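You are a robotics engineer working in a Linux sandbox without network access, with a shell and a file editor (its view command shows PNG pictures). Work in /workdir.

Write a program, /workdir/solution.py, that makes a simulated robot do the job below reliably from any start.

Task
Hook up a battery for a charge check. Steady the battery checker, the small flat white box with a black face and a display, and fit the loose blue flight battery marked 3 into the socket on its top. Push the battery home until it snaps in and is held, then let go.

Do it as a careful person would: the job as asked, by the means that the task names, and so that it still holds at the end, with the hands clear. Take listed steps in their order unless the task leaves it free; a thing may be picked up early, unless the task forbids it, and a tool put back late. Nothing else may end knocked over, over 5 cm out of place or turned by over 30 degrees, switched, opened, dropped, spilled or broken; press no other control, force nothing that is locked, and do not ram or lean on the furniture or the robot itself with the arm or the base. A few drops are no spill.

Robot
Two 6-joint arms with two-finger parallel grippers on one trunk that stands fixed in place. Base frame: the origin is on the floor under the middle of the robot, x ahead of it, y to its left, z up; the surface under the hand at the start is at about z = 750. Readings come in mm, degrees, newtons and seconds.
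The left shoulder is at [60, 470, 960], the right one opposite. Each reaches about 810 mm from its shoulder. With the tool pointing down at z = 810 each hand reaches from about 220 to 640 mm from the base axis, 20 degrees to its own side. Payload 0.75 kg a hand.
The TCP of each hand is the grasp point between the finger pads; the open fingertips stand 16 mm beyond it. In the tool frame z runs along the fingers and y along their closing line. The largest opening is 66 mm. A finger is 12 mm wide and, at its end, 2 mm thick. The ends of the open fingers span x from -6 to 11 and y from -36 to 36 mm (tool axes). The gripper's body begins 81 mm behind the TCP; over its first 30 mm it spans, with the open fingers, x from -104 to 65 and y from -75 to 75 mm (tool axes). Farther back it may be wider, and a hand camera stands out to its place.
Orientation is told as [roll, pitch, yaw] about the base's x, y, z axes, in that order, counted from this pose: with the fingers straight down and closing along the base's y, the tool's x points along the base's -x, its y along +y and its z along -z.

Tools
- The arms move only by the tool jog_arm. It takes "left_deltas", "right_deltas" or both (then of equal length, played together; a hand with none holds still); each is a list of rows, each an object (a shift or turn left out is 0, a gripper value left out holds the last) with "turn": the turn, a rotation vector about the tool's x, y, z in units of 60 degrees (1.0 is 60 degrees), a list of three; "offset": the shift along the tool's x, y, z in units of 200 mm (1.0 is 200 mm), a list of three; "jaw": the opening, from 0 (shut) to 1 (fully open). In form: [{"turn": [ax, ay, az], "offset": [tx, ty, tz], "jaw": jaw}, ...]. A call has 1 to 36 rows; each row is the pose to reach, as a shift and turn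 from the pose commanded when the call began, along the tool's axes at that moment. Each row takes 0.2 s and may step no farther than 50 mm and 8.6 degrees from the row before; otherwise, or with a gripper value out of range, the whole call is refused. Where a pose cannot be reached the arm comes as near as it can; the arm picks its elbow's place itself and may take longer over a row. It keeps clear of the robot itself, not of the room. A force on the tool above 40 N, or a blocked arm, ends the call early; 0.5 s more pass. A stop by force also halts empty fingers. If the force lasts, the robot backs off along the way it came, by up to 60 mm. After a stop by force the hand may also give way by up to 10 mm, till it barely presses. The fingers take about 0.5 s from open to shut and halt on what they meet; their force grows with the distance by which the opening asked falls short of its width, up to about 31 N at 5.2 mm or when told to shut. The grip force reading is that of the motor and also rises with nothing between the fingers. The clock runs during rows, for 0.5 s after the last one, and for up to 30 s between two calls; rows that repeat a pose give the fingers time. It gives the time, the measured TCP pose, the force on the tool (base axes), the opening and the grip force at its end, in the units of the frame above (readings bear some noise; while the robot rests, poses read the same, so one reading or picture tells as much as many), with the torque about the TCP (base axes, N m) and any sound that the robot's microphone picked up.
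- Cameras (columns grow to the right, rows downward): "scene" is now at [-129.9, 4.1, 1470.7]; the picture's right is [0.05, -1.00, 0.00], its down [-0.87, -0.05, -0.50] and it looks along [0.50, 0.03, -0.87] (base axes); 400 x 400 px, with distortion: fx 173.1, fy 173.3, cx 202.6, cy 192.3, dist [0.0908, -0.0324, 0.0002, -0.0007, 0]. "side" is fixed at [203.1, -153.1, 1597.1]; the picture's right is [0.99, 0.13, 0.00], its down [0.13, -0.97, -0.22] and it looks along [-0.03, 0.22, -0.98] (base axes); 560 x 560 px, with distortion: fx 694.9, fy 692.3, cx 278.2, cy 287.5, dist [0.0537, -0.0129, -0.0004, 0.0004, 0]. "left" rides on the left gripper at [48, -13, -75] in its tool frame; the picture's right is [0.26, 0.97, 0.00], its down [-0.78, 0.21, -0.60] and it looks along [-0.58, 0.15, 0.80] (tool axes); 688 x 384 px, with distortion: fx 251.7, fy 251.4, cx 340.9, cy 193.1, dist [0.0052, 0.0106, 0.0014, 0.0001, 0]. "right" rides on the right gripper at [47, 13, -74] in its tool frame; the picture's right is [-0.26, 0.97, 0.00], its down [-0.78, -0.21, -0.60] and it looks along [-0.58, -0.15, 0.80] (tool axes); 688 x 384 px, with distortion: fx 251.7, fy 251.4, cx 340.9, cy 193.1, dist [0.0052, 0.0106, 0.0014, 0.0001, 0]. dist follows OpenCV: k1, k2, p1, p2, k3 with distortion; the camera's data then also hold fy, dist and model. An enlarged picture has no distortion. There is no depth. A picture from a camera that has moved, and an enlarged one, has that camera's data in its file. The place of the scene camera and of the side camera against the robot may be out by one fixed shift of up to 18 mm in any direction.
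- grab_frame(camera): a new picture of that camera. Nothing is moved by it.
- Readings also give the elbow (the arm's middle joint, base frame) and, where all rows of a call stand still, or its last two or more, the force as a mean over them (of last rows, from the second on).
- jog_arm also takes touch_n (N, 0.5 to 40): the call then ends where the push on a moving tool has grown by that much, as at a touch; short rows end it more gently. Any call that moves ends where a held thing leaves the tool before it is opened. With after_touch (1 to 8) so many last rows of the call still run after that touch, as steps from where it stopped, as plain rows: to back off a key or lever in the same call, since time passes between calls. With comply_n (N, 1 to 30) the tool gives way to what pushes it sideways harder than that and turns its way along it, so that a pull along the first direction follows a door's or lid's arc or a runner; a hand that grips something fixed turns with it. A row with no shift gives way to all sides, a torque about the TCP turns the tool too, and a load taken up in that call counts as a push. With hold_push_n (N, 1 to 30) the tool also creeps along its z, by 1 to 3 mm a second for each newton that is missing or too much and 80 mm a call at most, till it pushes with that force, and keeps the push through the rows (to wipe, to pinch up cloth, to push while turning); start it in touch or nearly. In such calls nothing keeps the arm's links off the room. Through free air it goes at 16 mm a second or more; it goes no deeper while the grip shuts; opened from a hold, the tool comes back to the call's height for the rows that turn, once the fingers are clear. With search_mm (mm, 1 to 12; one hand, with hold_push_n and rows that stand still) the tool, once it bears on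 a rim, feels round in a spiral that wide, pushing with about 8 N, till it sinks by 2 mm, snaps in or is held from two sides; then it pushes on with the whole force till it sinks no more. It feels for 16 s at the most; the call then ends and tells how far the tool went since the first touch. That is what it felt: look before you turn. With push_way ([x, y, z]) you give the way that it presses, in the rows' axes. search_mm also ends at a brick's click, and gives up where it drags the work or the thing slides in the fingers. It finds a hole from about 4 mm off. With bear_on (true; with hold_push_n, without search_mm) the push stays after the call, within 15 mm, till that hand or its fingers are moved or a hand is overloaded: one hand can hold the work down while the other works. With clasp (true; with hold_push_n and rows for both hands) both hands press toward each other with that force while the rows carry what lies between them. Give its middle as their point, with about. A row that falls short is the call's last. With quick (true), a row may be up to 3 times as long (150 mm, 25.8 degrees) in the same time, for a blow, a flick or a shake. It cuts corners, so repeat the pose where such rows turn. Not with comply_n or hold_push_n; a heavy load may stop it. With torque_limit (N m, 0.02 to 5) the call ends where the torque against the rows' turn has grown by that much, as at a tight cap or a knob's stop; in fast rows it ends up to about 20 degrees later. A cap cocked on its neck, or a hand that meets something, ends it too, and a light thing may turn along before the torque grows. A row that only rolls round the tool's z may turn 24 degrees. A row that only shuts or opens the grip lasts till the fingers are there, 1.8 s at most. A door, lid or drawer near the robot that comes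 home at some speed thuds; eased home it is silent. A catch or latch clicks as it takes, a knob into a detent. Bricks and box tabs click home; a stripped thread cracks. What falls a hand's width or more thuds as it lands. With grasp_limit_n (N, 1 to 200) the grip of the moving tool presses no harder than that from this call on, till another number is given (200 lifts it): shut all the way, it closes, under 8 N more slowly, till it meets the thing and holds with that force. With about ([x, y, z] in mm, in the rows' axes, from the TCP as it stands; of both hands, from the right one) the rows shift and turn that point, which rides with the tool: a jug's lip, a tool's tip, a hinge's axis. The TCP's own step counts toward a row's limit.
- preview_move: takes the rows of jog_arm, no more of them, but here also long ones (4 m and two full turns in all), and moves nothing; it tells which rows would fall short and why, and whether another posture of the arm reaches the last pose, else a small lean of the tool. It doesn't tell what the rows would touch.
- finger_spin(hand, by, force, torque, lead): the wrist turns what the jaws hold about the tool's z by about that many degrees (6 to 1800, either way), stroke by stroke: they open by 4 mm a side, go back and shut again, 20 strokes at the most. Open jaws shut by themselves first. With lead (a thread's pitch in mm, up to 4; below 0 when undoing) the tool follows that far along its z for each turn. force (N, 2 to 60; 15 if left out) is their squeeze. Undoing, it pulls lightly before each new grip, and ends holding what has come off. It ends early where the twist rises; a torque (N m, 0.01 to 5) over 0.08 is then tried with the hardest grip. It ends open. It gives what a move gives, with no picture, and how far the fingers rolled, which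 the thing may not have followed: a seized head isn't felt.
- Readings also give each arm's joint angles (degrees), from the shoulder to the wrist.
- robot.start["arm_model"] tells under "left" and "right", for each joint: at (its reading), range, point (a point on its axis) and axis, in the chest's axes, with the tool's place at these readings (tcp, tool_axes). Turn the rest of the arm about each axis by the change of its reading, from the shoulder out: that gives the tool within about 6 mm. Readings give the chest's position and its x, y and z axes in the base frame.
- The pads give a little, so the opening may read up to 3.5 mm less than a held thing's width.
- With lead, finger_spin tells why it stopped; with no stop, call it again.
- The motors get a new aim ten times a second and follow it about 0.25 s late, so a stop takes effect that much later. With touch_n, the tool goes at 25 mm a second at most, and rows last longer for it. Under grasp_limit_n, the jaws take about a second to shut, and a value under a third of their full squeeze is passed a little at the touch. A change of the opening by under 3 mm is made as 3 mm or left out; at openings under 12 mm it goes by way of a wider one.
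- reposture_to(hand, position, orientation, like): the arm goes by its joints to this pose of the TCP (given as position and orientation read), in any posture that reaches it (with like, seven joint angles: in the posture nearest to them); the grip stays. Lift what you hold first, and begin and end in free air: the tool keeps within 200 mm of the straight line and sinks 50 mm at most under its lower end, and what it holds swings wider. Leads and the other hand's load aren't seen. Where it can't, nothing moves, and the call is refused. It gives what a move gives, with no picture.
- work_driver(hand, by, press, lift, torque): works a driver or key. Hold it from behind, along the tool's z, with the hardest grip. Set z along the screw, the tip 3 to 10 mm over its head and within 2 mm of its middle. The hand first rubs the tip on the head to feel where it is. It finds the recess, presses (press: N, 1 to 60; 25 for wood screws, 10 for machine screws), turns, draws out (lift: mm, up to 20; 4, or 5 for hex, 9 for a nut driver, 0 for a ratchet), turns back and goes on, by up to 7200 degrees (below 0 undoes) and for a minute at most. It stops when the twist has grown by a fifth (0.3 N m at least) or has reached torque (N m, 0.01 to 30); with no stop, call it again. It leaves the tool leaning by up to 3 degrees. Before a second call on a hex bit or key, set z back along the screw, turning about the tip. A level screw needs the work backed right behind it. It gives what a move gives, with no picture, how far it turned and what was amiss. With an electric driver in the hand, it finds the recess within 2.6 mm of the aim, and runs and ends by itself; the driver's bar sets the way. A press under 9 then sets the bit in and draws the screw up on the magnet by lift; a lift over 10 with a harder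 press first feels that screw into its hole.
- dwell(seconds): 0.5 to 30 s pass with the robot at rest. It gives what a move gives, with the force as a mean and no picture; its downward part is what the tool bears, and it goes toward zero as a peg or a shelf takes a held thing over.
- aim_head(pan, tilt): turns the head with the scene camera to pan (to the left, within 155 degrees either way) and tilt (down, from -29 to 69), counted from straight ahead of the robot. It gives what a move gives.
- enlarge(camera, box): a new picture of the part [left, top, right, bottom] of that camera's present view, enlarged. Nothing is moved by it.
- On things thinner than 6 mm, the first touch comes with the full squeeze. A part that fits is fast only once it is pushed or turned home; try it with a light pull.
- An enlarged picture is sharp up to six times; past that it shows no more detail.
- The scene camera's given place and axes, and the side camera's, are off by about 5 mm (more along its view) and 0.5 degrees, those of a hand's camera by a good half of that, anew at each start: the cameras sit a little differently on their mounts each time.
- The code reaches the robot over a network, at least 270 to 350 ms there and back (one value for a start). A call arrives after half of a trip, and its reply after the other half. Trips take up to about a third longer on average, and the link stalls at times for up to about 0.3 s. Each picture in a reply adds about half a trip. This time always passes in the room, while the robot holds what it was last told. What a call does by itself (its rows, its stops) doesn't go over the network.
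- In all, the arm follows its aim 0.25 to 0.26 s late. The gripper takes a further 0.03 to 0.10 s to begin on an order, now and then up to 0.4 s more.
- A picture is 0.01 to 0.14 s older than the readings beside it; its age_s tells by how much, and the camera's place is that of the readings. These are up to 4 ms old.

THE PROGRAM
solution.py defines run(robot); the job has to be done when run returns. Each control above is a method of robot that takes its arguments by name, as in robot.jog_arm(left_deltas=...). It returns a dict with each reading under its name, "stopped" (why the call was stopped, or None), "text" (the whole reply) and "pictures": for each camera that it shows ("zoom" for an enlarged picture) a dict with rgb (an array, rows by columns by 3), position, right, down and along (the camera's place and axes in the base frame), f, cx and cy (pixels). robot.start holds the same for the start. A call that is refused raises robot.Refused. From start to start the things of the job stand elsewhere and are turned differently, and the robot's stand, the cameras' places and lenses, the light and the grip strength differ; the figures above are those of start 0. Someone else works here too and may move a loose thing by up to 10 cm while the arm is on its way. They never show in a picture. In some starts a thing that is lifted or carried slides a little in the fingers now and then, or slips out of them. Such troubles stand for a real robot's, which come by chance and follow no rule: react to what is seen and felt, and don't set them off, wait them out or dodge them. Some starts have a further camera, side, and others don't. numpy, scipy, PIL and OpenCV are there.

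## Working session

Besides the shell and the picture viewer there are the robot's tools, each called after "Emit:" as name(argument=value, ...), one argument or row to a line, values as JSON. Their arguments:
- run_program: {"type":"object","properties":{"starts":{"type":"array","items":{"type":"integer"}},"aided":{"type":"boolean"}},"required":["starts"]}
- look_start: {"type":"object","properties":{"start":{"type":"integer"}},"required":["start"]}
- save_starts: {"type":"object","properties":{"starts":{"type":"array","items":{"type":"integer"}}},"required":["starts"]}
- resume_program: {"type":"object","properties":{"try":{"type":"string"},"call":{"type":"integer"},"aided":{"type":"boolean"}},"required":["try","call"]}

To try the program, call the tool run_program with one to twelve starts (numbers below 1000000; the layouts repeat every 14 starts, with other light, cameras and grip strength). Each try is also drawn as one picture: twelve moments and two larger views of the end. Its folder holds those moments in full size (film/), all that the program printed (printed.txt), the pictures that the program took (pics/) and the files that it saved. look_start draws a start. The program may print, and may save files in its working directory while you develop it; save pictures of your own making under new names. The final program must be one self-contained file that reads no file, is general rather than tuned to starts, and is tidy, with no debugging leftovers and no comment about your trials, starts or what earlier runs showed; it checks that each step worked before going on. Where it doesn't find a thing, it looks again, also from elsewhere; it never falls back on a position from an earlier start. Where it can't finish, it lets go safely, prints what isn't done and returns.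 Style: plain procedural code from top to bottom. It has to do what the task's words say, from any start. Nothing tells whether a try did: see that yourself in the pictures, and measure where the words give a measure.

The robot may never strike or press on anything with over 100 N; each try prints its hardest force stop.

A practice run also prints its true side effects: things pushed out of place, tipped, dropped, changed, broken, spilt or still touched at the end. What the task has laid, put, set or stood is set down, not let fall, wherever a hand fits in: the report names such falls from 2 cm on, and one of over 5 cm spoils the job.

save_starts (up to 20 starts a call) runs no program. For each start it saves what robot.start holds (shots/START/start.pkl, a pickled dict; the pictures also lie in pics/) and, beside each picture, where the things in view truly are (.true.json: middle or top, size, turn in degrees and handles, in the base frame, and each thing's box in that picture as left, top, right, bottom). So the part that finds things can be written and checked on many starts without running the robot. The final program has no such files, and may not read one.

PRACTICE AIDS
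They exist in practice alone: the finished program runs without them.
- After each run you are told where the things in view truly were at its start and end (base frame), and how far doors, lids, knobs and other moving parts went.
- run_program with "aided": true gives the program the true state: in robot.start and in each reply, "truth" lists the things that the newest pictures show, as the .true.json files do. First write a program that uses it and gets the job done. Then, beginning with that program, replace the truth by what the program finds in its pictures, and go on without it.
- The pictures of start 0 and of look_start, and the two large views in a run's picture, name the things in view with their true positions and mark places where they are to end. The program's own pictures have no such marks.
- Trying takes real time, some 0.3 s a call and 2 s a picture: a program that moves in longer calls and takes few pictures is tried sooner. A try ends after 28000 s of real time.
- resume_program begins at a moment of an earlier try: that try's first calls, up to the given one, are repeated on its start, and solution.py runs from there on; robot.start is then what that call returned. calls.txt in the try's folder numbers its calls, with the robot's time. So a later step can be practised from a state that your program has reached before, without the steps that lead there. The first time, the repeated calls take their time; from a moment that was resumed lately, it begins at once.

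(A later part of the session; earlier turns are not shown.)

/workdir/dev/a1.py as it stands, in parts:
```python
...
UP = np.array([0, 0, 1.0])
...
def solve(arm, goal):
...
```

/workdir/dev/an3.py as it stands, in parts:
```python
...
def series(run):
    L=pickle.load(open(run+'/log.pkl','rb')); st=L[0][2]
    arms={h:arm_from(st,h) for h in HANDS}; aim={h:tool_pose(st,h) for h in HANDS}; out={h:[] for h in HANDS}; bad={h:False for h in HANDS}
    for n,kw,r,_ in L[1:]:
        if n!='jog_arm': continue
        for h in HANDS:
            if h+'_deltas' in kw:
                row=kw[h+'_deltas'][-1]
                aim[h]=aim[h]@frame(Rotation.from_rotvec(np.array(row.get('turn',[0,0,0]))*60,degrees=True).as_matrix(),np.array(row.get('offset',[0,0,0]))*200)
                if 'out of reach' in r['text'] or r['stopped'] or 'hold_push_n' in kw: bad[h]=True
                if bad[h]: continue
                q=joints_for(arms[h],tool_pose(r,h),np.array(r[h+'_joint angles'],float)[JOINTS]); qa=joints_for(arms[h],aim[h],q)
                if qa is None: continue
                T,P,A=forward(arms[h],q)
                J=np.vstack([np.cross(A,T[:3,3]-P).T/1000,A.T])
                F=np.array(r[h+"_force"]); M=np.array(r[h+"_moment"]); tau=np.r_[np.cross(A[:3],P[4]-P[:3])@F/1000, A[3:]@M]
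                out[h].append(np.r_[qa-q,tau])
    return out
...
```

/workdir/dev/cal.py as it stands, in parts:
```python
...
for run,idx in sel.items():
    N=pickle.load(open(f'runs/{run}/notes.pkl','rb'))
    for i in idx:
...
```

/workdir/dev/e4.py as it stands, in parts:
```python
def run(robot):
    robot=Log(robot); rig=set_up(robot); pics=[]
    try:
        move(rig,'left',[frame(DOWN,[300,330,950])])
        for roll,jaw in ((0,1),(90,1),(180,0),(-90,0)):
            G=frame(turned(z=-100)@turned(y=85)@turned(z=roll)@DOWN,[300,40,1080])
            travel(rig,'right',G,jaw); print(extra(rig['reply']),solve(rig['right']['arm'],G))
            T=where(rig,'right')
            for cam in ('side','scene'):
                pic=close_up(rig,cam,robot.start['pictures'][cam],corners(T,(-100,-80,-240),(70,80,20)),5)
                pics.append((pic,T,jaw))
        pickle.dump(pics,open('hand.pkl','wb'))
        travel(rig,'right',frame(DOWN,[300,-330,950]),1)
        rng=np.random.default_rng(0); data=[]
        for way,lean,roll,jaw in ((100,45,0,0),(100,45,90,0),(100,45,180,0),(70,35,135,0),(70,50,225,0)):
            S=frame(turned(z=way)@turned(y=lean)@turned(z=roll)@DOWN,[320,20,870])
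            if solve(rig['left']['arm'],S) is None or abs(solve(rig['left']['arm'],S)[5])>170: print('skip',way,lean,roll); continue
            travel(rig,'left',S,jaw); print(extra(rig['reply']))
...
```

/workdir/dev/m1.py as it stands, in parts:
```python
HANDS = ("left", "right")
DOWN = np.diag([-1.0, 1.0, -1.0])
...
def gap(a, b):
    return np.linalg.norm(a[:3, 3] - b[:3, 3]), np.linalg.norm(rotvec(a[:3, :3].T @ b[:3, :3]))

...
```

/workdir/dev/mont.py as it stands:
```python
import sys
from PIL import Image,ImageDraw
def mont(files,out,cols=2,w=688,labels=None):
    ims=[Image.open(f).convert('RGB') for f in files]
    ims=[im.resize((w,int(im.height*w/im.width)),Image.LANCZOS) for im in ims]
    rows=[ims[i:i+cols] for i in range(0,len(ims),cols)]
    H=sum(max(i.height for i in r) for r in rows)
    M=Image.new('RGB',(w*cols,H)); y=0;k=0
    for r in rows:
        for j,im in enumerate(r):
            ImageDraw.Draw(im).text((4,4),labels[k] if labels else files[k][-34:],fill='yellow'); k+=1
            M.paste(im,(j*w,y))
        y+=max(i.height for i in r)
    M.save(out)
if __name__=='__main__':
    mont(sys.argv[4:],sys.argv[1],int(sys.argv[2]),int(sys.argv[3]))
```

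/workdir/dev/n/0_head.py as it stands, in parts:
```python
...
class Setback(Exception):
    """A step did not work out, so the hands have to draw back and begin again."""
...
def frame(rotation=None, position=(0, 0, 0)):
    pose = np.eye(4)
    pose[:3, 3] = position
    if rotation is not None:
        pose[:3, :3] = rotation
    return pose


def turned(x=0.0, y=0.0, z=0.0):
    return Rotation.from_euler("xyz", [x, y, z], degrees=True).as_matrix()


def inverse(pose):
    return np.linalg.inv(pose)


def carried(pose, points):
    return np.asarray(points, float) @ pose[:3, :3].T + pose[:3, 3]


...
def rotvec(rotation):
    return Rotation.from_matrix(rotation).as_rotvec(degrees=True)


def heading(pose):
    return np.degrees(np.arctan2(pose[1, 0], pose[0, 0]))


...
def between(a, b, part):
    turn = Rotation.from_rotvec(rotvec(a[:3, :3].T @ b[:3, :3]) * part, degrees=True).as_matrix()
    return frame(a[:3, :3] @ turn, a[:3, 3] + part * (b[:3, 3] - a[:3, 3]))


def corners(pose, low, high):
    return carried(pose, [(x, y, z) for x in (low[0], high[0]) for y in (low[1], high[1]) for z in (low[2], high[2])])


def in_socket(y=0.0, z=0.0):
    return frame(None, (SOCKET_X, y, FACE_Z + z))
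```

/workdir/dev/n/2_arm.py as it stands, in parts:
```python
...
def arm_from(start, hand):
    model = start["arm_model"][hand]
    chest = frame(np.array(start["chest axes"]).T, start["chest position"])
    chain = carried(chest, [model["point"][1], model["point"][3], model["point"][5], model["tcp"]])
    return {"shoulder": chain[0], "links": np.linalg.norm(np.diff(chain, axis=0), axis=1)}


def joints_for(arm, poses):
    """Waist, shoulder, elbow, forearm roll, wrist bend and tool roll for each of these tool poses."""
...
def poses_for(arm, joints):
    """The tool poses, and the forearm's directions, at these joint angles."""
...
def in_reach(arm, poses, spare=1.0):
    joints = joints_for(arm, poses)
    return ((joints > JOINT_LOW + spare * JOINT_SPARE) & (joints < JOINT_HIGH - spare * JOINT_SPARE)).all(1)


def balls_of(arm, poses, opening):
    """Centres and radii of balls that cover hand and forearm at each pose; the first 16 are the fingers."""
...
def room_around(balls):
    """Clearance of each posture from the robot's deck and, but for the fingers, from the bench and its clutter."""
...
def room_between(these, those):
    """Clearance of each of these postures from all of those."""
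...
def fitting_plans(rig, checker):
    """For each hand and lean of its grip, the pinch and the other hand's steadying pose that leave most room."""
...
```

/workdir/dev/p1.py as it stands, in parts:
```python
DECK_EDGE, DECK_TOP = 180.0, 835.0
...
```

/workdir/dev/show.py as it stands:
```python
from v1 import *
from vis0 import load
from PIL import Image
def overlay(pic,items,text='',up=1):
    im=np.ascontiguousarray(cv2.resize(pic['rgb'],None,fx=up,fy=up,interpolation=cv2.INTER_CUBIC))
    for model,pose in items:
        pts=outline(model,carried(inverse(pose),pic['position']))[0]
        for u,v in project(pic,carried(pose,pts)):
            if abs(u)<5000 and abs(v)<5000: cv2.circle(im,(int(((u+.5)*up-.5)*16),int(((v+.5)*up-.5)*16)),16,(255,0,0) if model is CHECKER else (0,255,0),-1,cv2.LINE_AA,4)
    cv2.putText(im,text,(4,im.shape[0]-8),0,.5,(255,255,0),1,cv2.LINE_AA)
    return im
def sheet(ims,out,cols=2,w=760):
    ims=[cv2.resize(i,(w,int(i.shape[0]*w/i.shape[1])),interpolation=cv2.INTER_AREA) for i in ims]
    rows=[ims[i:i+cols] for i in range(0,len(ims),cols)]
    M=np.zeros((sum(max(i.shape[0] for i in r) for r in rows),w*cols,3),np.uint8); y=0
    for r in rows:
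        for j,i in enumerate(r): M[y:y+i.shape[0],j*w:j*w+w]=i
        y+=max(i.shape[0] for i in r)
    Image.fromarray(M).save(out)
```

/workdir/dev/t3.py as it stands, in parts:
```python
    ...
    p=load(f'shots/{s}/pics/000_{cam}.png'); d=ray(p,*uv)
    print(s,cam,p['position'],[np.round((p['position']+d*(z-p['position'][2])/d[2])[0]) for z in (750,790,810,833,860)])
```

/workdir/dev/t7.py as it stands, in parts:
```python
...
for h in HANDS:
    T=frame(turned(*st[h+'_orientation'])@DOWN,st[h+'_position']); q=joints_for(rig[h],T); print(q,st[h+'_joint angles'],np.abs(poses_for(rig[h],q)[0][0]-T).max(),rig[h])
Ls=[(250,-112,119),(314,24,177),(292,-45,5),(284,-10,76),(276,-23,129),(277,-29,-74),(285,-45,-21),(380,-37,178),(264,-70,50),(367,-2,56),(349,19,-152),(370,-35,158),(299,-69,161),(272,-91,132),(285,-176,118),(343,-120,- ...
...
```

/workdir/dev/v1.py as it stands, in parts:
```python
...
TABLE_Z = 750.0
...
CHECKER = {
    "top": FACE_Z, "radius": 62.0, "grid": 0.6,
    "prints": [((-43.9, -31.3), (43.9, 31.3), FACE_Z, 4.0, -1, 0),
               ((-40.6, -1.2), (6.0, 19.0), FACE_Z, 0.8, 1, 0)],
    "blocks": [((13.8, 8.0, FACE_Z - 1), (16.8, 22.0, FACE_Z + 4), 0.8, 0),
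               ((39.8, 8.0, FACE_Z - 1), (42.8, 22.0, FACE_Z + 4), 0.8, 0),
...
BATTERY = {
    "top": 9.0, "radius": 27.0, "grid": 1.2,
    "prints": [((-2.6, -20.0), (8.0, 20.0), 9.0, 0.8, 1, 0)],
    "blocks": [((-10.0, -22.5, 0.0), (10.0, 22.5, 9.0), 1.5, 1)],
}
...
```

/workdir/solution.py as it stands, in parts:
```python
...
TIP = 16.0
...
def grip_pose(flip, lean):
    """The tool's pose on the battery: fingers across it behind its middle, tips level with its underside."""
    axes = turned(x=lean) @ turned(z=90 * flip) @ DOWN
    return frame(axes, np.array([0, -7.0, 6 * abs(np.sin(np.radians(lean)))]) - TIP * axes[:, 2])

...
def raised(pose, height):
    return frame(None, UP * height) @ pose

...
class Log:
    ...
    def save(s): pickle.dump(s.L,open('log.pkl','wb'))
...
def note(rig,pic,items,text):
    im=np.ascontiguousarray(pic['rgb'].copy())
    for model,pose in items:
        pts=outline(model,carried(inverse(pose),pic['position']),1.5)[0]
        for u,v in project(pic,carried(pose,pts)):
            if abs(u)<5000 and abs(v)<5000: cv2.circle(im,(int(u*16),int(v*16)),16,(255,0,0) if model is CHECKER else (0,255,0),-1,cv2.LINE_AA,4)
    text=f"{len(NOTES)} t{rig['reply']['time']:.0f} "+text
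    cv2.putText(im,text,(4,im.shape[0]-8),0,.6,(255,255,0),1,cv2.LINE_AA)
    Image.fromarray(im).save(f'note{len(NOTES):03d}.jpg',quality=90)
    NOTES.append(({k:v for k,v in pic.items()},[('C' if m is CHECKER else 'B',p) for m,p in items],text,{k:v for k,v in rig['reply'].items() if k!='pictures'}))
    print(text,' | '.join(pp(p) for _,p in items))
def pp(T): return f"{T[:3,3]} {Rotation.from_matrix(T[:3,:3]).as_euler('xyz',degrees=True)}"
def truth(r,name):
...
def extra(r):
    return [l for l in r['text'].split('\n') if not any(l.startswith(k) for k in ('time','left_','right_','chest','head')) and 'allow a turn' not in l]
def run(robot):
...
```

```bash
cd /workdir && cat dev/t2.py dev/t3.py | cut -c1-220; cat > dev/n/1_see.py <<'E'
# Finding the checker and the battery in a picture

def camera_pose(pic):
    axes = Rotation.from_matrix(np.column_stack([pic["right"], pic["down"], pic["along"]]))
    return frame(axes.as_matrix(), pic["position"])


def project(pic, points):
    local = (np.asarray(points, float) - pic["position"]) @ np.column_stack([pic["right"], pic["down"], pic["along"]])
    depth = np.maximum(local[..., 2], 1.0)
    return np.stack([pic["cx"] + pic["f"] * local[..., 0] / depth,
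                     pic["cy"] + pic.get("fy", pic["f"]) * local[..., 1] / depth], -1)


def layers(pic):
    rgb = pic["rgb"].astype(np.float32)
    return [rgb[..., 0], 1.5 * np.maximum(0.85 * rgb[..., 2] - rgb[..., 0], 0)]


def sample(image, uv):
    uv = uv.astype(np.float32)
    return cv2.remap(image, uv[..., 0], uv[..., 1], cv2.INTER_LINEAR, borderMode=cv2.BORDER_REPLICATE)


def behind(eye, points, low, high):
    """Which points a box hides from the eye."""
    way = points - eye
    way = np.where(np.abs(way) < 1e-9, 1e-9, way)
    a, b = (np.asarray(low) - eye) / way, (np.asarray(high) - eye) / way
    enter, leave = np.minimum(a, b).max(1), np.maximum(a, b).min(1)
    return (enter < leave) & (enter < 0.995) & (leave > 0)


def outline(model, eye):
    """Points on the edges that a model shows to the eye, with their directions, brighter sides and layers."""
    unit, lines = np.eye(3), []
    for low, high, z, corner, bright, layer in model["prints"]:
        for along, across in ((0, 1), (1, 0)):
            for side, level in ((1, low[across]), (-1, high[across])):
                start = (low[along] + corner) * unit[along] + level * unit[across] + z * UP
                lines.append((start, along, high[along] - low[along] - 2 * corner, unit[across] * side * bright, layer, None))
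    for index, (low, high, radius, layer) in enumerate(model["blocks"]):
        core = np.array([np.add(low, radius), np.subtract(high, radius)])
        for along, b, c in ((0, 1, 2), (1, 2, 0), (2, 0, 1)):
            for i, j in ((0, 0), (0, 1), (1, 0), (1, 1)):
                start, out = core[0].copy(), (2 * i - 1) * unit[b] + (2 * j - 1) * unit[c]
                start[b], start[c] = core[i, b], core[j, c]
                view = eye - start
                if (out[b] * view[b] > 0) != (out[c] * view[c] > 0):
                    normal = view[b] * unit[c] - view[c] * unit[b]
                    normal *= np.sign(normal @ out) / np.linalg.norm(normal)
                    lines.append((start + radius * normal, along, core[1, along] - core[0, along], -normal, layer, index))
    edges, owners = [], []
    for start, along, length, bright, layer, owner in lines:
        for step in np.linspace(0, length, int(length) + 2):
            edges.append([*(start + step * unit[along]), *unit[along], *bright, layer])
            owners.append(-1 if owner is None else owner)
    edges, owners, shown = np.array(edges), np.array(owners), True
    for index, (low, high, _, _) in enumerate(model["blocks"]):
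        shown &= (owners == index) | ~behind(eye, edges[:, :3], low, high)
    edges = edges[shown]
    return edges[:, :3], edges[:, 3:6], edges[:, 6:9], edges[:, 9].astype(int)


def guesses(pic, model, centre, span, headings, count):
    """The best flat placements of a model within span of centre, by matching edge directions in a view from above."""
    grid, radius = model["grid"], model["radius"]
    ticks = np.arange(-span - radius, span + radius, 1 / grid)
    xs, ys = np.meshgrid(centre[0] + ticks, centre[1] + ticks)
    uv = project(pic, np.stack([xs, ys, np.full_like(xs, centre[2] + model["top"])], -1))
    inside = ((uv > 0) & (uv < np.array(pic["rgb"].shape[1::-1]) - 1)).all(-1)
    pixels = pic["f"] / np.linalg.norm(centre - pic["position"]) / grid
    fields = []
    for image in layers(pic):
        flat = cv2.GaussianBlur(sample(cv2.GaussianBlur(image, (0, 0), 0.4 * pixels + 0.1), uv), (0, 0), 1.1)
        gy, gx = np.gradient(flat)
        fields += [g * inside / (np.hypot(gx, gy) + 6.0) for g in (gx, gy)]
    fields = np.dstack(fields).astype(np.float32)
    size, found = int(2 * radius * grid) + 1, []
    for yaw in headings:
        rotation = turned(z=yaw)
        eye = (pic["position"] - centre) @ rotation
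        points, _, bright, layer = outline(model, eye)
        points = eye + (points - eye) * ((model["top"] - eye[2]) / (points[:, 2] - eye[2]))[:, None]
        u, v = np.round(((points @ rotation.T)[:, :2] + radius) * grid).astype(int).clip(0, size - 1).T
        stencil = np.zeros((size, size, 4), np.float32)
        for axis in (0, 1):
            np.add.at(stencil, (v, u, 2 * layer + axis), (bright @ rotation.T)[:, axis] / len(points))
        score = cv2.matchTemplate(fields, stencil, cv2.TM_CCORR)
        for _ in range(2):
            _, best, _, (u, v) = cv2.minMaxLoc(score)
            found.append((best, yaw, xs[v, u] + radius, ys[v, u] + radius))
            cv2.circle(score, (u, v), int(0.3 * radius * grid), 0, -1)
    poses = []
    for _, yaw, x, y in sorted(found, reverse=True):
        pose = frame(turned(z=yaw), (x, y, centre[2]))
        if len(poses) < count and all(np.any(np.greater(gap(pose, other), (6, 20))) for other in poses):
            poses.append(pose)
    return poses


def edge_offsets(pic, images, model, pose, reach, cover):
    """The model's edge points in view, their normals in the picture and how far the real edges lie along these."""
    eye = carried(inverse(pose), pic["position"])
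    points, along, bright, layer = outline(model, eye)
    world = carried(pose, points)
    uv = project(pic, world)
    tangent = project(pic, carried(pose, points + 0.1 * along)) - uv
    tangent /= np.linalg.norm(tangent, axis=1, keepdims=True) + 1e-9
    normal = tangent[:, ::-1] * [1, -1]
    normal *= np.sign(((project(pic, carried(pose, points + 0.1 * bright)) - uv) * normal).sum(1))[:, None]
    seen = ((uv > 3) & (uv < np.array(images[0].shape[::-1]) - 4)).all(1)
    for place, low, high in cover:
        seen &= ~behind(carried(inverse(place), pic["position"]), carried(inverse(place), world), low, high)
    if seen.sum() < 30:
        return None
    points, uv, tangent, normal, layer = points[seen], uv[seen], tangent[seen], normal[seen], layer[seen]
    scale = pic["f"] / np.linalg.norm(points - eye, axis=1).mean()
    steps = np.linspace(-1, 1, 49) * max(reach * scale, 2.5)
    slope = np.zeros((len(uv), len(steps)), np.float32)
    for index, image in enumerate(images):
        for shift in (-1.5, 0, 1.5):
            line = (uv + shift * tangent)[:, None] + steps[:, None] * normal[:, None]
            rise = sample(image, line + normal[:, None]) - sample(image, line - normal[:, None])
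            slope += rise * (layer == index)[:, None] / 3
    inner = slope[:, 1:-1]
    peaks = (inner >= slope[:, :-2]) & (inner > slope[:, 2:]) & (inner > 6)
    merit = peaks * np.sqrt(np.abs(inner)) * (1 - 0.5 * np.abs(steps[1:-1]) / steps[-1])
    best, rows = merit.argmax(1) + 1, np.arange(len(uv))
    before, at, after = (slope[rows, best + k] for k in (-1, 0, 1))
    fine = np.clip((before - after) / np.minimum(2 * (before - 2 * at + after), -1e-6), -0.5, 0.5)
    return points, uv, normal, steps[best] + fine * (steps[1] - steps[0]), peaks.any(1), scale, seen.mean()


def refine(pic, model, guess, play, cover=(), reaches=(5, 3.5, 2.5, 1.5, 1, 0.7, 0.7)):
    """Fits a model's edges to a picture, within play (mm, degrees) of the guess; gives the pose and the share that fits."""
    images = [cv2.GaussianBlur(image, (0, 0), 0.8) for image in layers(pic)]
    shift, prior = np.zeros(6), 1 / np.square(play)

    def pose_at(change):
        return guess @ frame(Rotation.from_rotvec(change[3:], degrees=True).as_matrix(), change[:3])

    def errors_at(change):
        return ((project(pic, carried(pose_at(change), points)) - uv) * normal).sum(1) - offset

    for reach in reaches:
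        measured = edge_offsets(pic, images, model, pose_at(shift), reach, cover)
        if measured is None:
            return guess, 0.0
        points, uv, normal, offset, found, scale, in_view = measured
        errors = errors_at(shift)
        jacobian = np.column_stack([(errors_at(shift + 0.01 * unit) - errors) / 0.01 for unit in np.eye(6)])
        step, width = np.zeros(6), max(0.25 * reach * scale, 0.5)
        for _ in range(6):
            weight = found / (1 + ((errors + jacobian @ step) / width) ** 2) ** 2 / (4 * width) ** 2
            step = -np.linalg.solve(jacobian.T @ (weight[:, None] * jacobian) + np.diag(prior),
                                    jacobian.T @ (weight * errors) + prior * shift)
        shift += step
    fitting = found & (np.abs(errors_at(shift)) < max(0.35 * scale, 0.8))
    return pose_at(shift), fitting.mean() * min(1.0, in_view / 0.4)


def locate(pic, model, expect, span, cover=()):
    """The best fit of a model within span of where it is expected."""
    play = (8, 8, 8, 3, 3, 8)
    best = refine(pic, model, expect, play, cover)
    for height in (0, -12, 12):
        if best[1] > 0.8:
            break
        for guess in guesses(pic, model, expect[:3, 3] + height * UP, span, heading(expect) + np.arange(-15, 16, 5), 3):
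            best = max(best, refine(pic, model, guess, play, cover), key=lambda fit: fit[1])
    return best


def label_side(pic, battery):
    """Positive where the battery's pose puts the blue band and the white label on their proper sides."""
    along = np.linspace(-17, 17, 18)
    blue = layers(pic)[1]
    band, label = (sample(blue, project(pic, carried(battery, [(x, y, 9) for y in along]))[None]).mean() for x in (-4.5, 4.5))
    return (band - label) / (band + label + 10)


E
cat > dev/n/3_move.py <<'E'
# Moving the arms

def tool_pose(reply, hand):
    return frame(turned(*reply[hand + "_orientation"]) @ DOWN, reply[hand + "_position"])


def set_up(robot):
    """For each arm: its shape, its commanded pose, how far each joint's command leads it when moving down
    and up, its camera, and the offset between the places that it reads and those that the head sees."""
    rig = {"robot": robot, "reply": robot.start, "head": robot.start["pictures"]["scene"]}
    for hand in HANDS:
        tool, lens = tool_pose(robot.start, hand), robot.start["pictures"][hand]
        rig[hand] = dict(arm_from(robot.start, hand), aim=tool, lens=lens, mount=inverse(tool) @ camera_pose(lens),
                         lead=np.array([[-0.2, -0.6, -0.3, -0.15, -0.25, -0.25], [0.2, 1.2, 0.3, 0.15, 0.25, 0.25]]),
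                         offset=np.zeros(3))
    return rig


def where(rig, hand):
    return tool_pose(rig["reply"], hand)


def opening(rig, hand):
    return rig["reply"][hand + "_width"]


def other(hand):
    return HANDS[1 - HANDS.index(hand)]


def move(rig, hand, goals, jaw=None, pace=25.0, rest=1, **options):
    """Commands a hand through the goals in straight lines, pace mm a row; jaw is the opening in mm."""
    arm, path = rig[hand], []
    for a, b in zip([arm["aim"]] + goals, goals):
        shift, turn = gap(a, b)
        count = int(max(shift / pace, turn / 7.0)) + 1
        path += [between(a, b, (k + 1) / count) for k in range(count)]
    path += [path[-1]] * rest
    for first in range(0, len(path), 24):
        steps = [inverse(arm["aim"]) @ pose for pose in path[first:first + 24]]
        rows = [{"offset": (step[:3, 3] / 200).tolist(), "turn": (rotvec(step[:3, :3]) / 60).tolist()} for step in steps]
        if jaw is not None:
            rows = [dict(row, jaw=jaw / WIDEST) for row in rows]
        reply = rig["reply"] = rig["robot"].jog_arm(**{hand + "_deltas": rows}, **options)
        arm["aim"] = arm["aim"] @ steps[-1]
        if reply["stopped"] or "out of reach" in reply["text"]:
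            arm["aim"] = where(rig, hand)
            raise Setback(f"the {hand} arm was held up ({reply['stopped'] or 'out of reach'})")
    return reply


def set_jaw(rig, hand, jaw, **options):
    return move(rig, hand, [rig[hand]["aim"]], jaw, rest=3, **options)


def settle(rig, hand, goal, within=1.0, tries=3):
    """Brings the measured pose onto the goal in a straight line, taking up each joint's friction first."""
    arm = rig[hand]
    if not in_reach(arm, goal, 0.0)[0]:
        raise Setback(f"the {hand} arm cannot reach its place")
    for _ in range(tries):
        shift, turn = gap(where(rig, hand), goal)
        if shift < within and turn < 1.5 * within:
            break
        now, aimed, wanted = joints_for(arm, [where(rig, hand), arm["aim"], goal])
        way = np.sign(wanted - now) * (np.abs(wanted - now) > 0.04)
        side = ((way > 0).astype(int), np.arange(6))
        taut = aimed + 0.8 * way * np.maximum(way * (arm["lead"][side] - (aimed - now)), 0)
        aimed = taut + np.abs(way) * (wanted - now)
        move(rig, hand, list(poses_for(arm, [taut, aimed])[0]), pace=10.0)
        reached = joints_for(arm, where(rig, hand))[0]
        slid = way * (reached - now) > 0.1
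        arm["lead"][side] += 0.6 * slid * np.clip(aimed - reached - arm["lead"][side], -1, 1)


def swing(arm, start, goal):
    """Poses from start to goal along an even turn of the joints, with the height changing evenly too."""
    first, last = joints_for(arm, [start, goal])
    parts = np.linspace(0, 1, int(np.abs(last - first).max() / 12) + 4)[1:]
    poses = poses_for(arm, first + np.outer(parts, last - first))[0]
    poses[:, 2, 3] = start[2, 3] + parts * (goal[2, 3] - start[2, 3])
    return list(poses)


def room_along(rig, hand, poses):
    """Clearance of a hand at these poses from the other arm, the deck and the bench."""
    moving, still = (balls_of(rig[name], frame(None, -rig[name]["offset"]) @ np.array(places), opening(rig, name))
                     for name, places in ((hand, poses), (other(hand), where(rig, other(hand)))))
    return np.where(in_reach(rig[hand], poses, 0.1), np.minimum(room_between(moving, still), room_around(moving) + 10), -99)


def travel(rig, hand, goal, jaw=None, climbs=(0, 70)):
    """Takes a hand to the goal through free air, by a detour where the direct way lacks room."""
    arm, start = rig[hand], rig[hand]["aim"]
    wanted = min(30, room_along(rig, hand, [start, goal]).min() - 3)
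    routes = [[goal]]
    top = max(start[2, 3], goal[2, 3])
    stops = [(x, y, top + climb) for climb in climbs for x in (280, 340, 400) for y in range(-300, 301, 50)]
    for stop in sorted(stops, key=lambda at: np.linalg.norm(at - start[:3, 3]) + np.linalg.norm(at - goal[:3, 3])):
        routes.append([frame(start[:3, :3], stop), frame(goal[:3, :3], stop), goal])
    best_room, best_path = -np.inf, None
    for route in routes:
        path = [pose for a, b in zip([start] + route, route) for pose in swing(arm, a, b)]
        room = room_along(rig, hand, path).min()
        if room > best_room:
            best_room, best_path = room, path
        if room >= wanted:
            break
    if best_room < min(wanted, 0):
        raise Setback(f"the {hand} arm has no free way")
    move(rig, hand, best_path, jaw)


# Looking

def close_up(rig, camera, lens, points, margin):
    """An enlarged picture that frames these points."""
    size = np.array(lens["rgb"].shape[1::-1])
    uv = project(lens, points).clip(0, size)
    low, high = uv.min(0) - margin, uv.max(0) + margin
    extent = size * np.clip(((high - low) / size).max(), 1 / 6, 1)
    corner = ((low + high - extent) / 2).clip(0, size - extent)
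    box = np.round(np.r_[corner, corner + extent]).astype(int).tolist()
    return rig["robot"].enlarge(camera=camera, box=box)["pictures"]["zoom"]


def hand_picture(rig, hand, points):
    pose = where(rig, hand) @ rig[hand]["mount"]
    lens = dict(rig[hand]["lens"], position=pose[:3, 3], right=pose[:3, 0], down=pose[:3, 1], along=pose[:3, 2])
    return close_up(rig, hand, lens, points, 12)


def around(model, pose, span):
    return corners(pose, *(np.array(model["box"]) + np.outer([-1, 1], [span, span, 0])))


def fingers(tool, width):
    """Boxes that stand for the fingers where they hide things from a camera."""
    return [(tool, (-wide, y, near), (wide, y + thick, far))
            for wide, thick, near, far in ((8, 6, 4, 17), (14, 14, -15, 4), (22, 26, -45, -15))
            for y in (width / 2, -width / 2 - thick)]


def hand_look(rig, hand, model, expect, span, cover=()):
    """Where a hand's camera sees the thing, in that hand's own reckoning."""
    cover = fingers(where(rig, hand), opening(rig, hand)) + list(cover)
    for reach in (span, span + 25):
        pic = hand_picture(rig, hand, around(model, expect, reach))
        pose, score = locate(pic, model, expect, reach + 5, cover)
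        if score > 0.55:
            return pose
    raise Setback(f"the {hand} camera does not find the {'checker' if model is CHECKER else 'battery'} where it was")


def head_look(rig, model, centre, span):
    """The best fit of a model that the head's camera sees within span of centre."""
    reach = span + model["radius"]
    area = corners(frame(None, centre), (-reach, -reach, 0), (reach, reach, 0))
    area[:, 0] = area[:, 0].clip(DECK_EDGE, None)
    pic = close_up(rig, "scene", rig["head"], area, 3)
    deck = [(np.eye(4), (-400, -700, 0), (DECK_EDGE, 700, DECK_TOP))]
    fits = [refine(pic, model, guess, (8, 8, 2, 0.5, 0.5, 8), deck, (5, 3, 2, 1))
            for guess in guesses(pic, model, np.array(centre, float), span, range(0, 360, 6), 8)]
    if model is BATTERY:
        fits = [(pose, score * (label_side(pic, pose) > 0)) for pose, score in fits]
    return max(fits, key=lambda fit: fit[1])


def survey(rig, model):
    """Searches the bench in front of the robot, patch by patch, and checks the best find in a closer picture."""
    finds = [head_look(rig, model, (330, y, TABLE_Z), 135) for y in (-135, 135)]
    for pose, _ in sorted(finds, key=lambda fit: -fit[1]):
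        pose, score = head_look(rig, model, (*pose[:2, 3], TABLE_Z), 15)
        if score > 0.55:
            return frame(turned(z=heading(pose)), (*pose[:2, 3], TABLE_Z))
    return None


E
```

```text
import sys,pickle; sys.path.insert(0,'dev')
from show import *
exec(open('dev/m1.py').read())
L=pickle.load(open('runs/005_start6/log.pkl','rb'))
E=[r for n,kw,r,m in L if n=='enlarge'][:5]
arm=arm_from(L[0][2],'right')
boxes=[((-36,-75,-108),(36,75,-81)),((-104,-24,-150),(-36,24,-90)),((36,0,-100),(65,28,-72)),((-32,-32,-232),(32,32,-108)),((-6,33,-10),(6,38,16)),((-6,-38,-10),(6,-33,16)),((-20,33,-81),(20,62,-45)),((-20,-62,-81),(20,-
ims=[]
import glob
F=sorted(glob.glob('runs/005_start6/pics/*zoom.png'))
prev=None;k=0
for n,kw,r,m in L:
    if n!='enlarge': prev=r; continue
    if k in (0,1,3,4):
        p=load(F[k]); T=tool_pose(prev,'right')
        im=np.ascontiguousarray(cv2.resize((255*(p['rgb']/255.)**.7).astype(np.uint8),None,fx=2,fy=2,interpolation=cv2.INTER_CUBIC))
        for lo,hi in boxes:
            uv=(project(p,corners(T,lo,hi))*2).astype(int)
            for a in range(8):
                for b in (1,2,4):
                    if not a&b: cv2.line(im,tuple(uv[a].tolist()),tuple(uv[a|b].tolist()),(0,255,0),1)
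        ims.append(im)
    k+=1
sheet(ims,'dev/a.png',2,640)
import sys; sys.path.insert(0,'dev')
from show import *
def ray(p,u,v):
    K=np.array([[p['f'],0,p['cx']],[0,p['fy'],p['cy']],[0,0,1]])
    x,y=cv2.undistortPoints(np.array([[[u,v]]],float),K,p['dist'])[0,0]
    return p['along']+x*p['right']+y*p['down']
for s,cam,uv in ((0,'side',(317,0)),(0,'side',(243,555)),(0,'scene',(200,203)),(1,'side',(370,0)),(1,'side',(208,555)),(2,'side',(318,555)),(3,'side',(0,425)),(3,'side',(555,312)),(5,'side',(0,215)),(5,'side',(470,555)),
    p=load(f'shots/{s}/pics/000_{cam}.png'); d=ray(p,*uv)
    print(s,cam,p['position'],[np.round((p['position']+d*(z-p['position'][2])/d[2])[0]) for z in (750,790,810,833,860)])
```

```bash
cd /workdir && cat > dev/n/4_steps.py <<'E'
# The steps of the job

def park(rig, hand):
    travel(rig, hand, frame(DOWN, (330, 300 if hand == "left" else -300, 930)))


def shifted(rig, hand, pose):
    """A pose that the head has seen, in a hand's own reckoning."""
    return frame(None, rig[hand]["offset"]) @ pose


def held_battery(rig, hand, held):
    pic = hand_picture(rig, hand, around(BATTERY, where(rig, hand) @ held, 8))
    pose, score = locate(pic, BATTERY, where(rig, hand) @ held, 10, fingers(where(rig, hand), opening(rig, hand)))
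    if score < 0.55 or opening(rig, hand) < 14:
        raise Setback("the battery is not in the fingers")
    return inverse(where(rig, hand)) @ pose


def pick(rig, hand, battery, grip):
    """Takes the battery up; gives its pose in the hand."""
    seen = shifted(rig, hand, battery)
    travel(rig, hand, raised(seen @ grip, 65), jaw=40)
    seen = hand_look(rig, hand, BATTERY, seen, 30)
    set_jaw(rig, hand, 30)
    for height in (22, 9, 0):
        settle(rig, hand, raised(seen @ grip, height))
        seen = hand_look(rig, hand, BATTERY, seen, 5)
    rig[hand]["offset"] = seen[:3, 3] - battery[:3, 3]
    print("grip err", pp(inverse(seen @ grip) @ where(rig, hand)), "offset", rig[hand]["offset"])
    held = inverse(where(rig, hand)) @ seen
    set_jaw(rig, hand, 0)
    settle(rig, hand, raised(where(rig, hand), 40), 3, 2)
    return held_battery(rig, hand, held)


def steady(rig, hand, checker, pose):
    """Presses a hand's shut fingertips on the checker's face and leaves them there."""
    seen = shifted(rig, hand, checker)
    travel(rig, hand, raised(seen @ pose, 55), jaw=0)
    seen = hand_look(rig, hand, CHECKER, seen, 30)
    if gap(seen, checker)[0] > 35:
        raise Setback("the checker has been moved")
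    for height in (22, 4):
        settle(rig, hand, raised(seen @ pose, height), 1.5, 2)
        seen = hand_look(rig, hand, CHECKER, seen, 5)
    rig[hand]["offset"] = seen[:3, 3] - checker[:3, 3]
    aim = rig[hand]["aim"]
    move(rig, hand, [aim], rest=12, hold_push_n=8, bear_on=True, push_way=(-UP @ aim[:3, :3]).tolist())
    seen = hand_look(rig, hand, CHECKER, seen, 5)
    tip = carried(inverse(seen) @ where(rig, hand), (0, 0, TIP))
    print("tip", tip, "planned", carried(pose, (0, 0, TIP)), "offset", rig[hand]["offset"], rig["reply"][hand + "_force"])
    return inverse(seen) @ where(rig, hand)


def look_at_socket(rig, hand, checker, battery, steadying, span, in_hand):
    pic = hand_picture(rig, hand, np.r_[around(CHECKER, checker, span), around(BATTERY, battery, 3)])
    cover = fingers(where(rig, hand), opening(rig, hand))
    if in_hand:
        battery, battery_score = locate(pic, BATTERY, battery, 10, cover)
    seen, score = locate(pic, CHECKER, checker, span + 10, cover + fingers(checker @ steadying, 0) + [(battery, *BATTERY["box"])])
    if not in_hand:
        battery, battery_score = locate(pic, BATTERY, seen @ inverse(checker) @ battery, 10, cover)
    if min(score, battery_score) < 0.5:
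        raise Setback(f"the socket is out of sight {score:.2f} {battery_score:.2f}")
    return seen, battery


E
cat > dev/n/x1.py <<'E'
def run(robot):
    rig = set_up(robot)
    C, B = survey(rig, CHECKER), survey(rig, BATTERY)
    for attempt in range(3):
        plans = [p for p in fitting_plans(rig, C) if p['fit']=='left' and p['lean']==0]
        plan = max(plans, key=lambda p: p['room']); fit, hold = plan['fit'], plan['hold']; print(plan['room'])
        grip = grip_pose(plan['lean'])
        if attempt == 0:
            park(rig, hold)
            held = pick(rig, fit, B, grip)
            w = where(rig, fit).copy(); w[:2, 3] = (320, 170); travel(rig, fit, w, climbs=(0,))
        try:
            st = steady(rig, hold, C, plan['steady']); break
        except Setback as e:
            print(e); park(rig, hold); C = survey(rig, CHECKER)
    C = shifted(rig, fit, C)
    travel(rig, fit, C @ in_socket(-12, 24) @ inverse(held), climbs=(0,))
    span = 25
    for y, z in ((LAY_Y, 13), (LAY_Y, 6.5), (LAY_Y, 6), (LAY_Y, -0.5)):
        C, B = look_at_socket(rig, fit, C, where(rig, fit) @ held, st, span, True); span = 3
        held = inverse(where(rig, fit)) @ B
        settle(rig, fit, C @ in_socket(y, z) @ inverse(held), 0.6, 2)
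    C, B = look_at_socket(rig, fit, C, where(rig, fit) @ held, st, span, True)
    keep(rig, dict(C=C, B=B, st=st, plan=plan, held=held))
    for k in range(10):
        r = move(rig, fit, [frame(None, C[:3, 1] * 4) @ rig[fit]['aim']])
        C, B = look_at_socket(rig, fit, C, where(rig, fit) @ held, st, span, True)
        print('   F', np.array(r[fit+'_force']) @ C[:3, :3], np.array(r[hold+'_force']) @ C[:3, :3], extra(r))
        if extra(r): break
E
cat > dev/n/hooks.py <<'E'

# ---- development hooks ----
import pickle, time, os
from PIL import Image
np.set_printoptions(precision=1, suppress=True, linewidth=220)
NOTES = []; LAST = {}
def pp(T): return f"{T[:3,3]} {Rotation.from_matrix(T[:3,:3]).as_euler('xyz',degrees=True)}"
def extra(r):
    return [l for l in r['text'].split('\n') if not any(l.startswith(k) for k in ('time','left_','right_','chest','head')) and 'allow a turn' not in l]
class Log:
    def __init__(s, robot):
        s.r = robot; s.start = robot.start; s.L = [('start', {}, s.strip(robot.start))]; s.Refused = robot.Refused
    def strip(s, r):
        d = {k: v for k, v in r.items() if k != 'pictures'}
        d['pictures'] = {c: {a: b for a, b in p.items() if a != 'rgb'} for c, p in r.get('pictures', {}).items()}
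        return d
    def __getattr__(s, n):
        f = getattr(s.r, n)
        def g(**kw):
            r = f(**kw); s.L.append((n, kw, s.strip(r)))
            if n not in ('enlarge', 'grab_frame') and extra(r) != LAST.get('extra', []): LAST['extra'] = extra(r); extra(r) and print('   !', len(s.L)-1, extra(r))
            return r
        return g
def keep(rig, more):
    pickle.dump((len(rig['robot'].L) - 1, {h: {k: v for k, v in rig[h].items() if k != 'lens'} for h in HANDS}, more), open(f"state{len(rig['robot'].L)-1}.pkl", 'wb'))
def note(rig, text):
    pic, fits = LAST['pic'], LAST['fits']
    im = np.ascontiguousarray(pic['rgb'].copy())
    for kind, (pose, score, *_) in fits.items():
        pts = outline(CHECKER if kind == 'C' else BATTERY, carried(inverse(pose), pic['position']))[0][::2]
        for u, v in project(pic, carried(pose, pts)):
            if abs(u) < 5000 and abs(v) < 5000: cv2.circle(im, (int(u*16), int(v*16)), 16, (255, 0, 0) if kind == 'C' else (0, 255, 0), -1, cv2.LINE_AA, 4)
    text = f"{len(NOTES)} c{len(rig['robot'].L)-1} t{rig['reply']['time']:.0f} {text} " + ' '.join(f'{k}{v[1]:.2f}' for k, v in fits.items())
    cv2.putText(im, text, (4, im.shape[0]-8), 0, .6, (255, 255, 0), 1, cv2.LINE_AA)
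    Image.fromarray(im).save(f'note{len(NOTES):03d}.jpg', quality=88)
    NOTES.append((dict(pic, rgb=cv2.imencode('.png', pic['rgb'])[1]), dict(fits), text, {k: v for k, v in rig['reply'].items() if k != 'pictures'}))
    return text
def wrap(name):
    def deco(g):
        f = globals()[name]; globals()[name] = lambda *a, **k: g(f, *a, **k)
    return deco
@wrap('close_up')
def _(f, rig, *a):
    if LAST.get('fits'): report(rig)
    LAST['pic'] = f(rig, *a); LAST['fits'] = {}; LAST['cam'] = a[0]; LAST['rig'] = rig; LAST['tool'] = where(rig, a[0]) if a[0] in HANDS else None; return LAST['pic']
def report(rig):
    fits, tool = LAST['fits'], LAST['tool']
    if not fits: return
    line = note(rig, LAST['cam'])
    if len(fits) == 2:
        S = inverse(fits['C'][0] @ in_socket())
        line += f" C {fits['C'][0][:3,3]} {heading(fits['C'][0]):.1f} rel {pp(S @ fits['B'][0])} tip {carried(S @ tool, (0,0,TIP))}"
    else:
        pose = list(fits.values())[0][0]; line += ' ' + pp(pose)
        if tool is not None: line += f" tip {carried(inverse(pose) @ tool, (0,0,TIP))}"
    print(line); LAST['fits'] = {}
@wrap('locate')
def _(f, pic, model, expect, span, cover=()):
    r = f(pic, model, expect, span, cover); LAST['fits']['C' if model is CHECKER else 'B'] = (*r, expect, span, cover); return r
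@wrap('head_look')
def _(f, rig, model, *a):
    r = f(rig, model, *a); LAST['fits']['C' if model is CHECKER else 'B'] = (*r, *a); report(rig); return r
for _n in ('hand_look', 'look_at_socket', 'held_battery'):
    @wrap(_n)
    def _(f, rig, *a, **k):
        try: return f(rig, *a, **k)
        finally: report(rig)
@wrap('run')
def _(f, robot):
    robot = Log(robot); t = time.process_time()
    try: f(robot)
    finally:
        pickle.dump(robot.L, open('log.pkl', 'wb')); pickle.dump(NOTES, open('notes.pkl', 'wb')); print('cpu', round(time.process_time() - t))
E
cat dev/n/[0-4]*.py dev/n/x1.py dev/n/hooks.py > solution.py; python3 -c "import solution"; sed -i 's/^def shifted/def shifted/' dev/n/4_steps.py
```

```text
(no output)
```

Emit:
run_program(
  starts=[9],
  aided=true,
)

```text
start 9: the program ran to its end; ended at 148 s after 80 calls; force stops 0; side effects: checker was pushed out of place; checker is still touched; pack is still touched; picture: runs/010_start9/film.png
truly, at the start (base frame, mm): battery checker middle [367.0, -2.0, 764.0], turned 56.0 degrees; white remote elevator stick middle [515.0, 230.0, 803.0], turned to 0.0 degrees (shut 0.0, open 22.0); white remote flight mode switch middle [490.0, 276.0, 787.0], slid to 4.0 (shut 0.0, open 8.0); white remote aileron gimbal middle [515.0, 230.0, 786.0], turned to 0.0 degrees (shut -22.0, open 22.0); number 3 flight battery middle [300.0, 100.0, 754.0], turned -90.0 degrees; white remote power button middle [508.0, 276.0, 786.0], slid to -0.0 (shut 0.0, open 1.0); white remote throttle stick middle [502.0, 319.0, 802.0], turned to -0.0 degrees (shut 0.0, open 32.0); remote control middle [488.0, 274.0, 768.0], turned -85.0 degrees; white remote rudder gimbal middle [508.0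, 320.0, 786.0], turned to 0.0 degrees (shut -22.0, open 22.0); bench scale tare button middle [474.0, -155.0, 769.0], slid to -0.0 (shut 0.0, open 2.0); starboard sport plane propeller middle [717.0, 178.0, 796.0], turned to -0.0 degrees (shut 0.0, open 360.0); bench scale middle [560.0, -100.0, 759.0], turned -90.0 degrees; port sport plane propeller middle [711.0, 50.0, 796.0], turned to -0.0 degrees (shut 0.0, open 360.0)
truly, at the end (base frame, mm): battery checker middle [399.0, 57.0, 764.0], turned 56.0 degrees; number 3 flight battery middle [416.0, 79.0, 775.0], turned 56.0 degrees; white remote aileron gimbal middle [515.0, 230.0, 786.0], turned to 0.0 degrees (shut -22.0, open 22.0); white remote elevator stick middle [515.0, 230.0, 803.0], turned to 0.0 degrees (shut 0.0, open 22.0); bench scale tare button middle [474.0, -155.0, 769.0], slid to -0.0 (shut 0.0, open 2.0); white remote flight mode switch middle [490.0, 276.0, 787.0], slid to 4.0 (shut 0.0, open 8.0); remote control middle [488.0, 274.0, 768.0], turned -85.0 degrees; white remote power button middle [508.0, 276.0, 786.0], slid to -0.0 (shut 0.0, open 1.0); bench scale middle [560.0, -100.0, 759.0], turned -90.0 degrees; white remote throttle stick middle [502.0, 319.0, 802.0], turned to -0.0 degrees (shut 0.0, open 32.0); white remote rudder gimbal middle [508.0, 320.0, 786.0], turned to 0.0 degrees (shut -22.0, open 22.0); port sport plane propeller middle [711.0, 50.0, 796.0], turned to -0.0 degrees (shut 0.0, open 360.0); balsa offcut middle [689.0, -44.0, 753.0], turned -98.0 degrees; starboard sport plane propeller middle [717.0, 178.0, 796.0], turned to -0.0 degrees (shut 0.0, open 360.0); sport plane middle [749.0, 113.0, 800.0], turned 88.0 degrees; thrust stand knob middle [759.0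, -47.0, 784.0], turned to 0.0 degrees (shut 0.0, open 180.0)
truly, parts that move: white remote elevator stick turns from 0 (shut) to 22 (open) degrees: 0 at the start, 0 to 0 on the way, 0 at the end; white remote flight mode switch slides from 0 (shut) to 8 (open) mm: 4 at the start, 4 to 4 on the way, 4 at the end; white remote aileron gimbal turns from -22 (shut) to 22 (open) degrees: 0 at the start, 0 to 0 on the way, 0 at the end; white remote power button slides from 0 (shut) to 1 (open) mm: -0 at the start, -0 to -0 on the way, -0 at the end; white remote throttle stick turns from 0 (shut) to 32 (open) degrees: -0 at the start, -0 to -0 on the way, -0 at the end; white remote rudder gimbal turns from -22 (shut) to 22 (open) degrees: 0 at the start, 0 to 0 on the way, 0 at the end; bench scale tare button slides from 0 (shut) to 2 (open) mm: -0 at the start, -0 to -0 on the way, -0 at the end; starboard sport plane propeller turns from 0 (shut) to 360 (open) degrees: -0 at the start, -0 to -0 on the way, -0 at the end
 22.8 752.1] [ 1.6 -0.5 51. ] tip [-34.2  26.7  41.5]
17 c43 t96 right C0.76 [432.6  23.  750.9] [ 0.8 -0.7 51. ] tip [-38.   21.4  26.5]
18 c45 t101 right C0.78 [433.   22.8 751.1] [ 0.8 -0.8 51. ] tip [-29.9  23.   20.9]
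tip [-29.9  23.   20.9] planned [-35.  22.  23.] offset [ -2.9 -24.2   0.9] [-4.2, -7.6, 13.4]
19 c48 t114 left B0.86 C0.96 C [419.8  41.7 747.7] 53.6 rel [  2.5 -14.9  18.9] [0.1 1.  2. ] tip [  1.7 -18.9  29.2]
20 c51 t118 left B0.88 C0.97 C [419.8  41.8 747.6] 53.5 rel [-1.  -3.7 11.4] [ 0.5 -0.6 -0.2] tip [-2.1 -7.7 21.3]
21 c54 t121 left B0.88 C0.98 C [419.9  41.7 747.7] 53.4 rel [-0.6 -4.8  6.7] [-0.3  0.1  0. ] tip [-1.8 -8.9 17.5]
22 c57 t125 left B0.88 C0.97 C [420.6  41.2 747.3] 52.2 rel [ 0.  -5.8  9.4] [ 0.5 -0.1  1.3] tip [ -1.  -10.3  20.1]
23 c60 t129 left B0.89 C0.98 C [420.7  41.1 747.5] 52.1 rel [ 0.5 -4.4  1.7] [-0.5 -0.2  0. ] tip [-0.9 -8.7 12.6]
24 c62 t130 left B0.91 C0.97 C [420.7  41.2 747.2] 52.1 rel [ 0.3 -2.9  0.3] [0.2 0.1 0. ] tip [-0.8 -8.3 12.5]
   F [ -3.8 -23.6   7.4] [-2.7 -0.  13. ] []
25 c64 t132 left B0.81 C0.98 C [420.8  41.6 747.5] 52.3 rel [ 0.1 -2.   0.4] [-0.7  0.  -0.2] tip [-1.3 -6.1 11.2]
   F [ -4.4 -25.8   5.7] [-1.2  0.1 12.7] []
26 c66 t134 left B0.81 C0.96 C [419.2  43.4 747.4] 53.3 rel [ 0.1 -2.1  0.3] [-0.8  0.1 -0.3] tip [-1.5 -5.9 11.6]
   F [ -4.8 -27.9   4.9] [-2.3  1.1 13.5] []
27 c68 t136 left B0.82 C0.97 C [416.6  46.2 747.2] 53.7 rel [ 0.1 -1.6  0.3] [ 0.8  0.2 -0.1] tip [-1.2 -6.  11.6]
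   F [ -5.2 -27.1   5.5] [-4.2 -0.6 13.4] []
28 c70 t138 left B0.81 C0.97 C [414.   48.9 747.3] 54.0 rel [ 0.1 -1.6  0.3] [ 0.8  0.2 -0. ] tip [-1.2 -5.7 11.6]
   F [ -4.5 -26.7   3.5] [-4.2 -0.8 13.4] []
29 c72 t140 left B0.80 C0.94 C [411.8  51.6 747.3] 54.2 rel [ 0.  -1.6  0.3] [ 0.8  0.3 -0. ] tip [-1.4 -5.7 11.4]
   F [ -3.9 -27.3   4.5] [-2.5 -0.4 12.8] []
30 c74 t142 left B0.80 C0.92 C [408.4  54.9 747.3] 54.3 rel [ 0.  -2.   0.4] [-0.6  0.3 -0.2] tip [-1.4 -6.  11.7]
   F [ -4.7 -25.9   4. ] [-3.3 -0.4 12.6] []
31 c76 t144 left B0.81 C0.89 C [405.7  57.  747.5] 54.5 rel [ 0.  -1.9  0.5] [-0.5  0.3 -0.2] tip [-1.2 -5.7 11.2]
   F [ -3.2 -26.3   4.7] [-2.6 -0.6 12. ] []
32 c78 t146 left B0.81 C0.86 C [403.3  59.2 747.2] 54.7 rel [-0.  -1.9  0.5] [-0.5  0.5 -0.2] tip [-1.4 -5.6 11.7]
   F [ -3.9 -25.3   5.4] [-4.  -0.4 12.6] []
33 c80 t148 left B0.81 C0.86 C [400.5  61.6 747.3] 54.9 rel [ 0.  -1.5  0.3] [1.1 0.5 0. ] tip [-1.4 -5.5 11.5]
   F [ -4.7 -25.4   4.6] [-0.9  1.4 12.2] []
cpu 24
```

```bash
cd /workdir; head -26 runs/010_start9/printed.txt | cut -c1-200; ls runs/010_start9/*.pkl; python3 dev/mont.py dev/a.png 3 520 runs/010_start9/note0{02,06,09,10,15,18,19,24,33}.jpg
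```

```text
0 c1 t0 scene C0.44 [376.3  -4.  750.6] [-0.3 -0.  55.8]
1 c2 t0 scene C0.64 [385.2   9.5 751. ] [-0.3 -0.1 55.7]
2 c3 t0 scene C0.64 [384.7   9.4 752.2] [-0.7 -0.2 56.1]
3 c4 t0 scene B0.00 [369.3 -38.2 749.9] [ 0.   0.  54.8]
4 c5 t0 scene B0.64 [315.5 112.2 750.1] [  0.   -0.  -90.3]
5 c6 t0 scene B0.58 [315.4 112.5 750.1] [  0.   0. -90.]
35.0
6 c10 t25 left B0.73 [298.7 103.8 744.3] [ -0.6   1.  -91.4] tip [-10.1  16.2  79. ]
7 c15 t34 left B0.85 [302.  103.3 748.6] [ -0.5   0.7 -91.2] tip [-1.1 -7.5 18.1]
8 c19 t38 left B0.91 [301.9 103.3 749. ] [ -0.4   0.6 -91.2] tip [ 1.  -1.9 10.7]
9 c21 t40 left B0.94 [302.2 103.4 748.8] [ -0.3   0.5 -91.2] tip [ 0.6 -3.6  2.8]
grip err [-0.6  0.6 -0.8] [ 0.2 -0.  -0.1] offset [-13.2  -9.1  -1.2]
10 c25 t47 left B0.94 [302.  102.7 789.2] [ -0.5   0.7 -91. ] tip [ 0.1 -3.4  2.8]
11 c29 t59 right C0.65 [427.7  13.5 751.9] [ 0.4  0.2 50.5] tip [-68.8  49.   80.9]
the checker has been moved
12 c32 t70 scene C0.17 [440.3  -2.9 750. ] [  -0.1    0.  -125.6]
13 c33 t70 scene C0.68 [436.1  47.6 750.7] [-0.3 -0.2 54.8]
14 c34 t70 scene C0.61 [435.5  47.1 751.6] [-0.7 -0.2 55.1]
35.0
15 c37 t87 right C0.88 [428.7  25.4 749.3] [ 1.4 -0.6 50.9] tip [-14.7  26.9  82.8]
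16 c40 t92 right C0.84 [430.1  22.8 752.1] [ 1.6 -0.5 51. ] tip [-34.2  26.7  41.5]
17 c43 t96 right C0.76 [432.6  23.  750.9] [ 0.8 -0.7 51. ] tip [-38.   21.4  26.5]
18 c45 t101 right C0.78 [433.   22.8 751.1] [ 0.8 -0.8 51. ] tip [-29.9  23.   20.9]
tip [-29.9  23.   20.9] planned [-35.  22.  23.] offset [ -2.9 -24.2   0.9] [-4.2, -7.6, 13.4]
19 c48 t114 left B0.86 C0.96 C [419.8  41.7 747.7] 53.6 rel [  2.5 -14.9  18.9] [0.1 1.  2. ] tip [  1.7 -18.9  29.2]
20 c51 t118 left B0.88 C0.97 C [419.8  41.8 747.6] 53.5 rel [-1.  -3.7 11.4] [ 0.5 -0.6 -0.2] tip [-2.1 -7.7 21.3]
runs/010_start9/log.pkl
runs/010_start9/notes.pkl
runs/010_start9/state60.pkl
```

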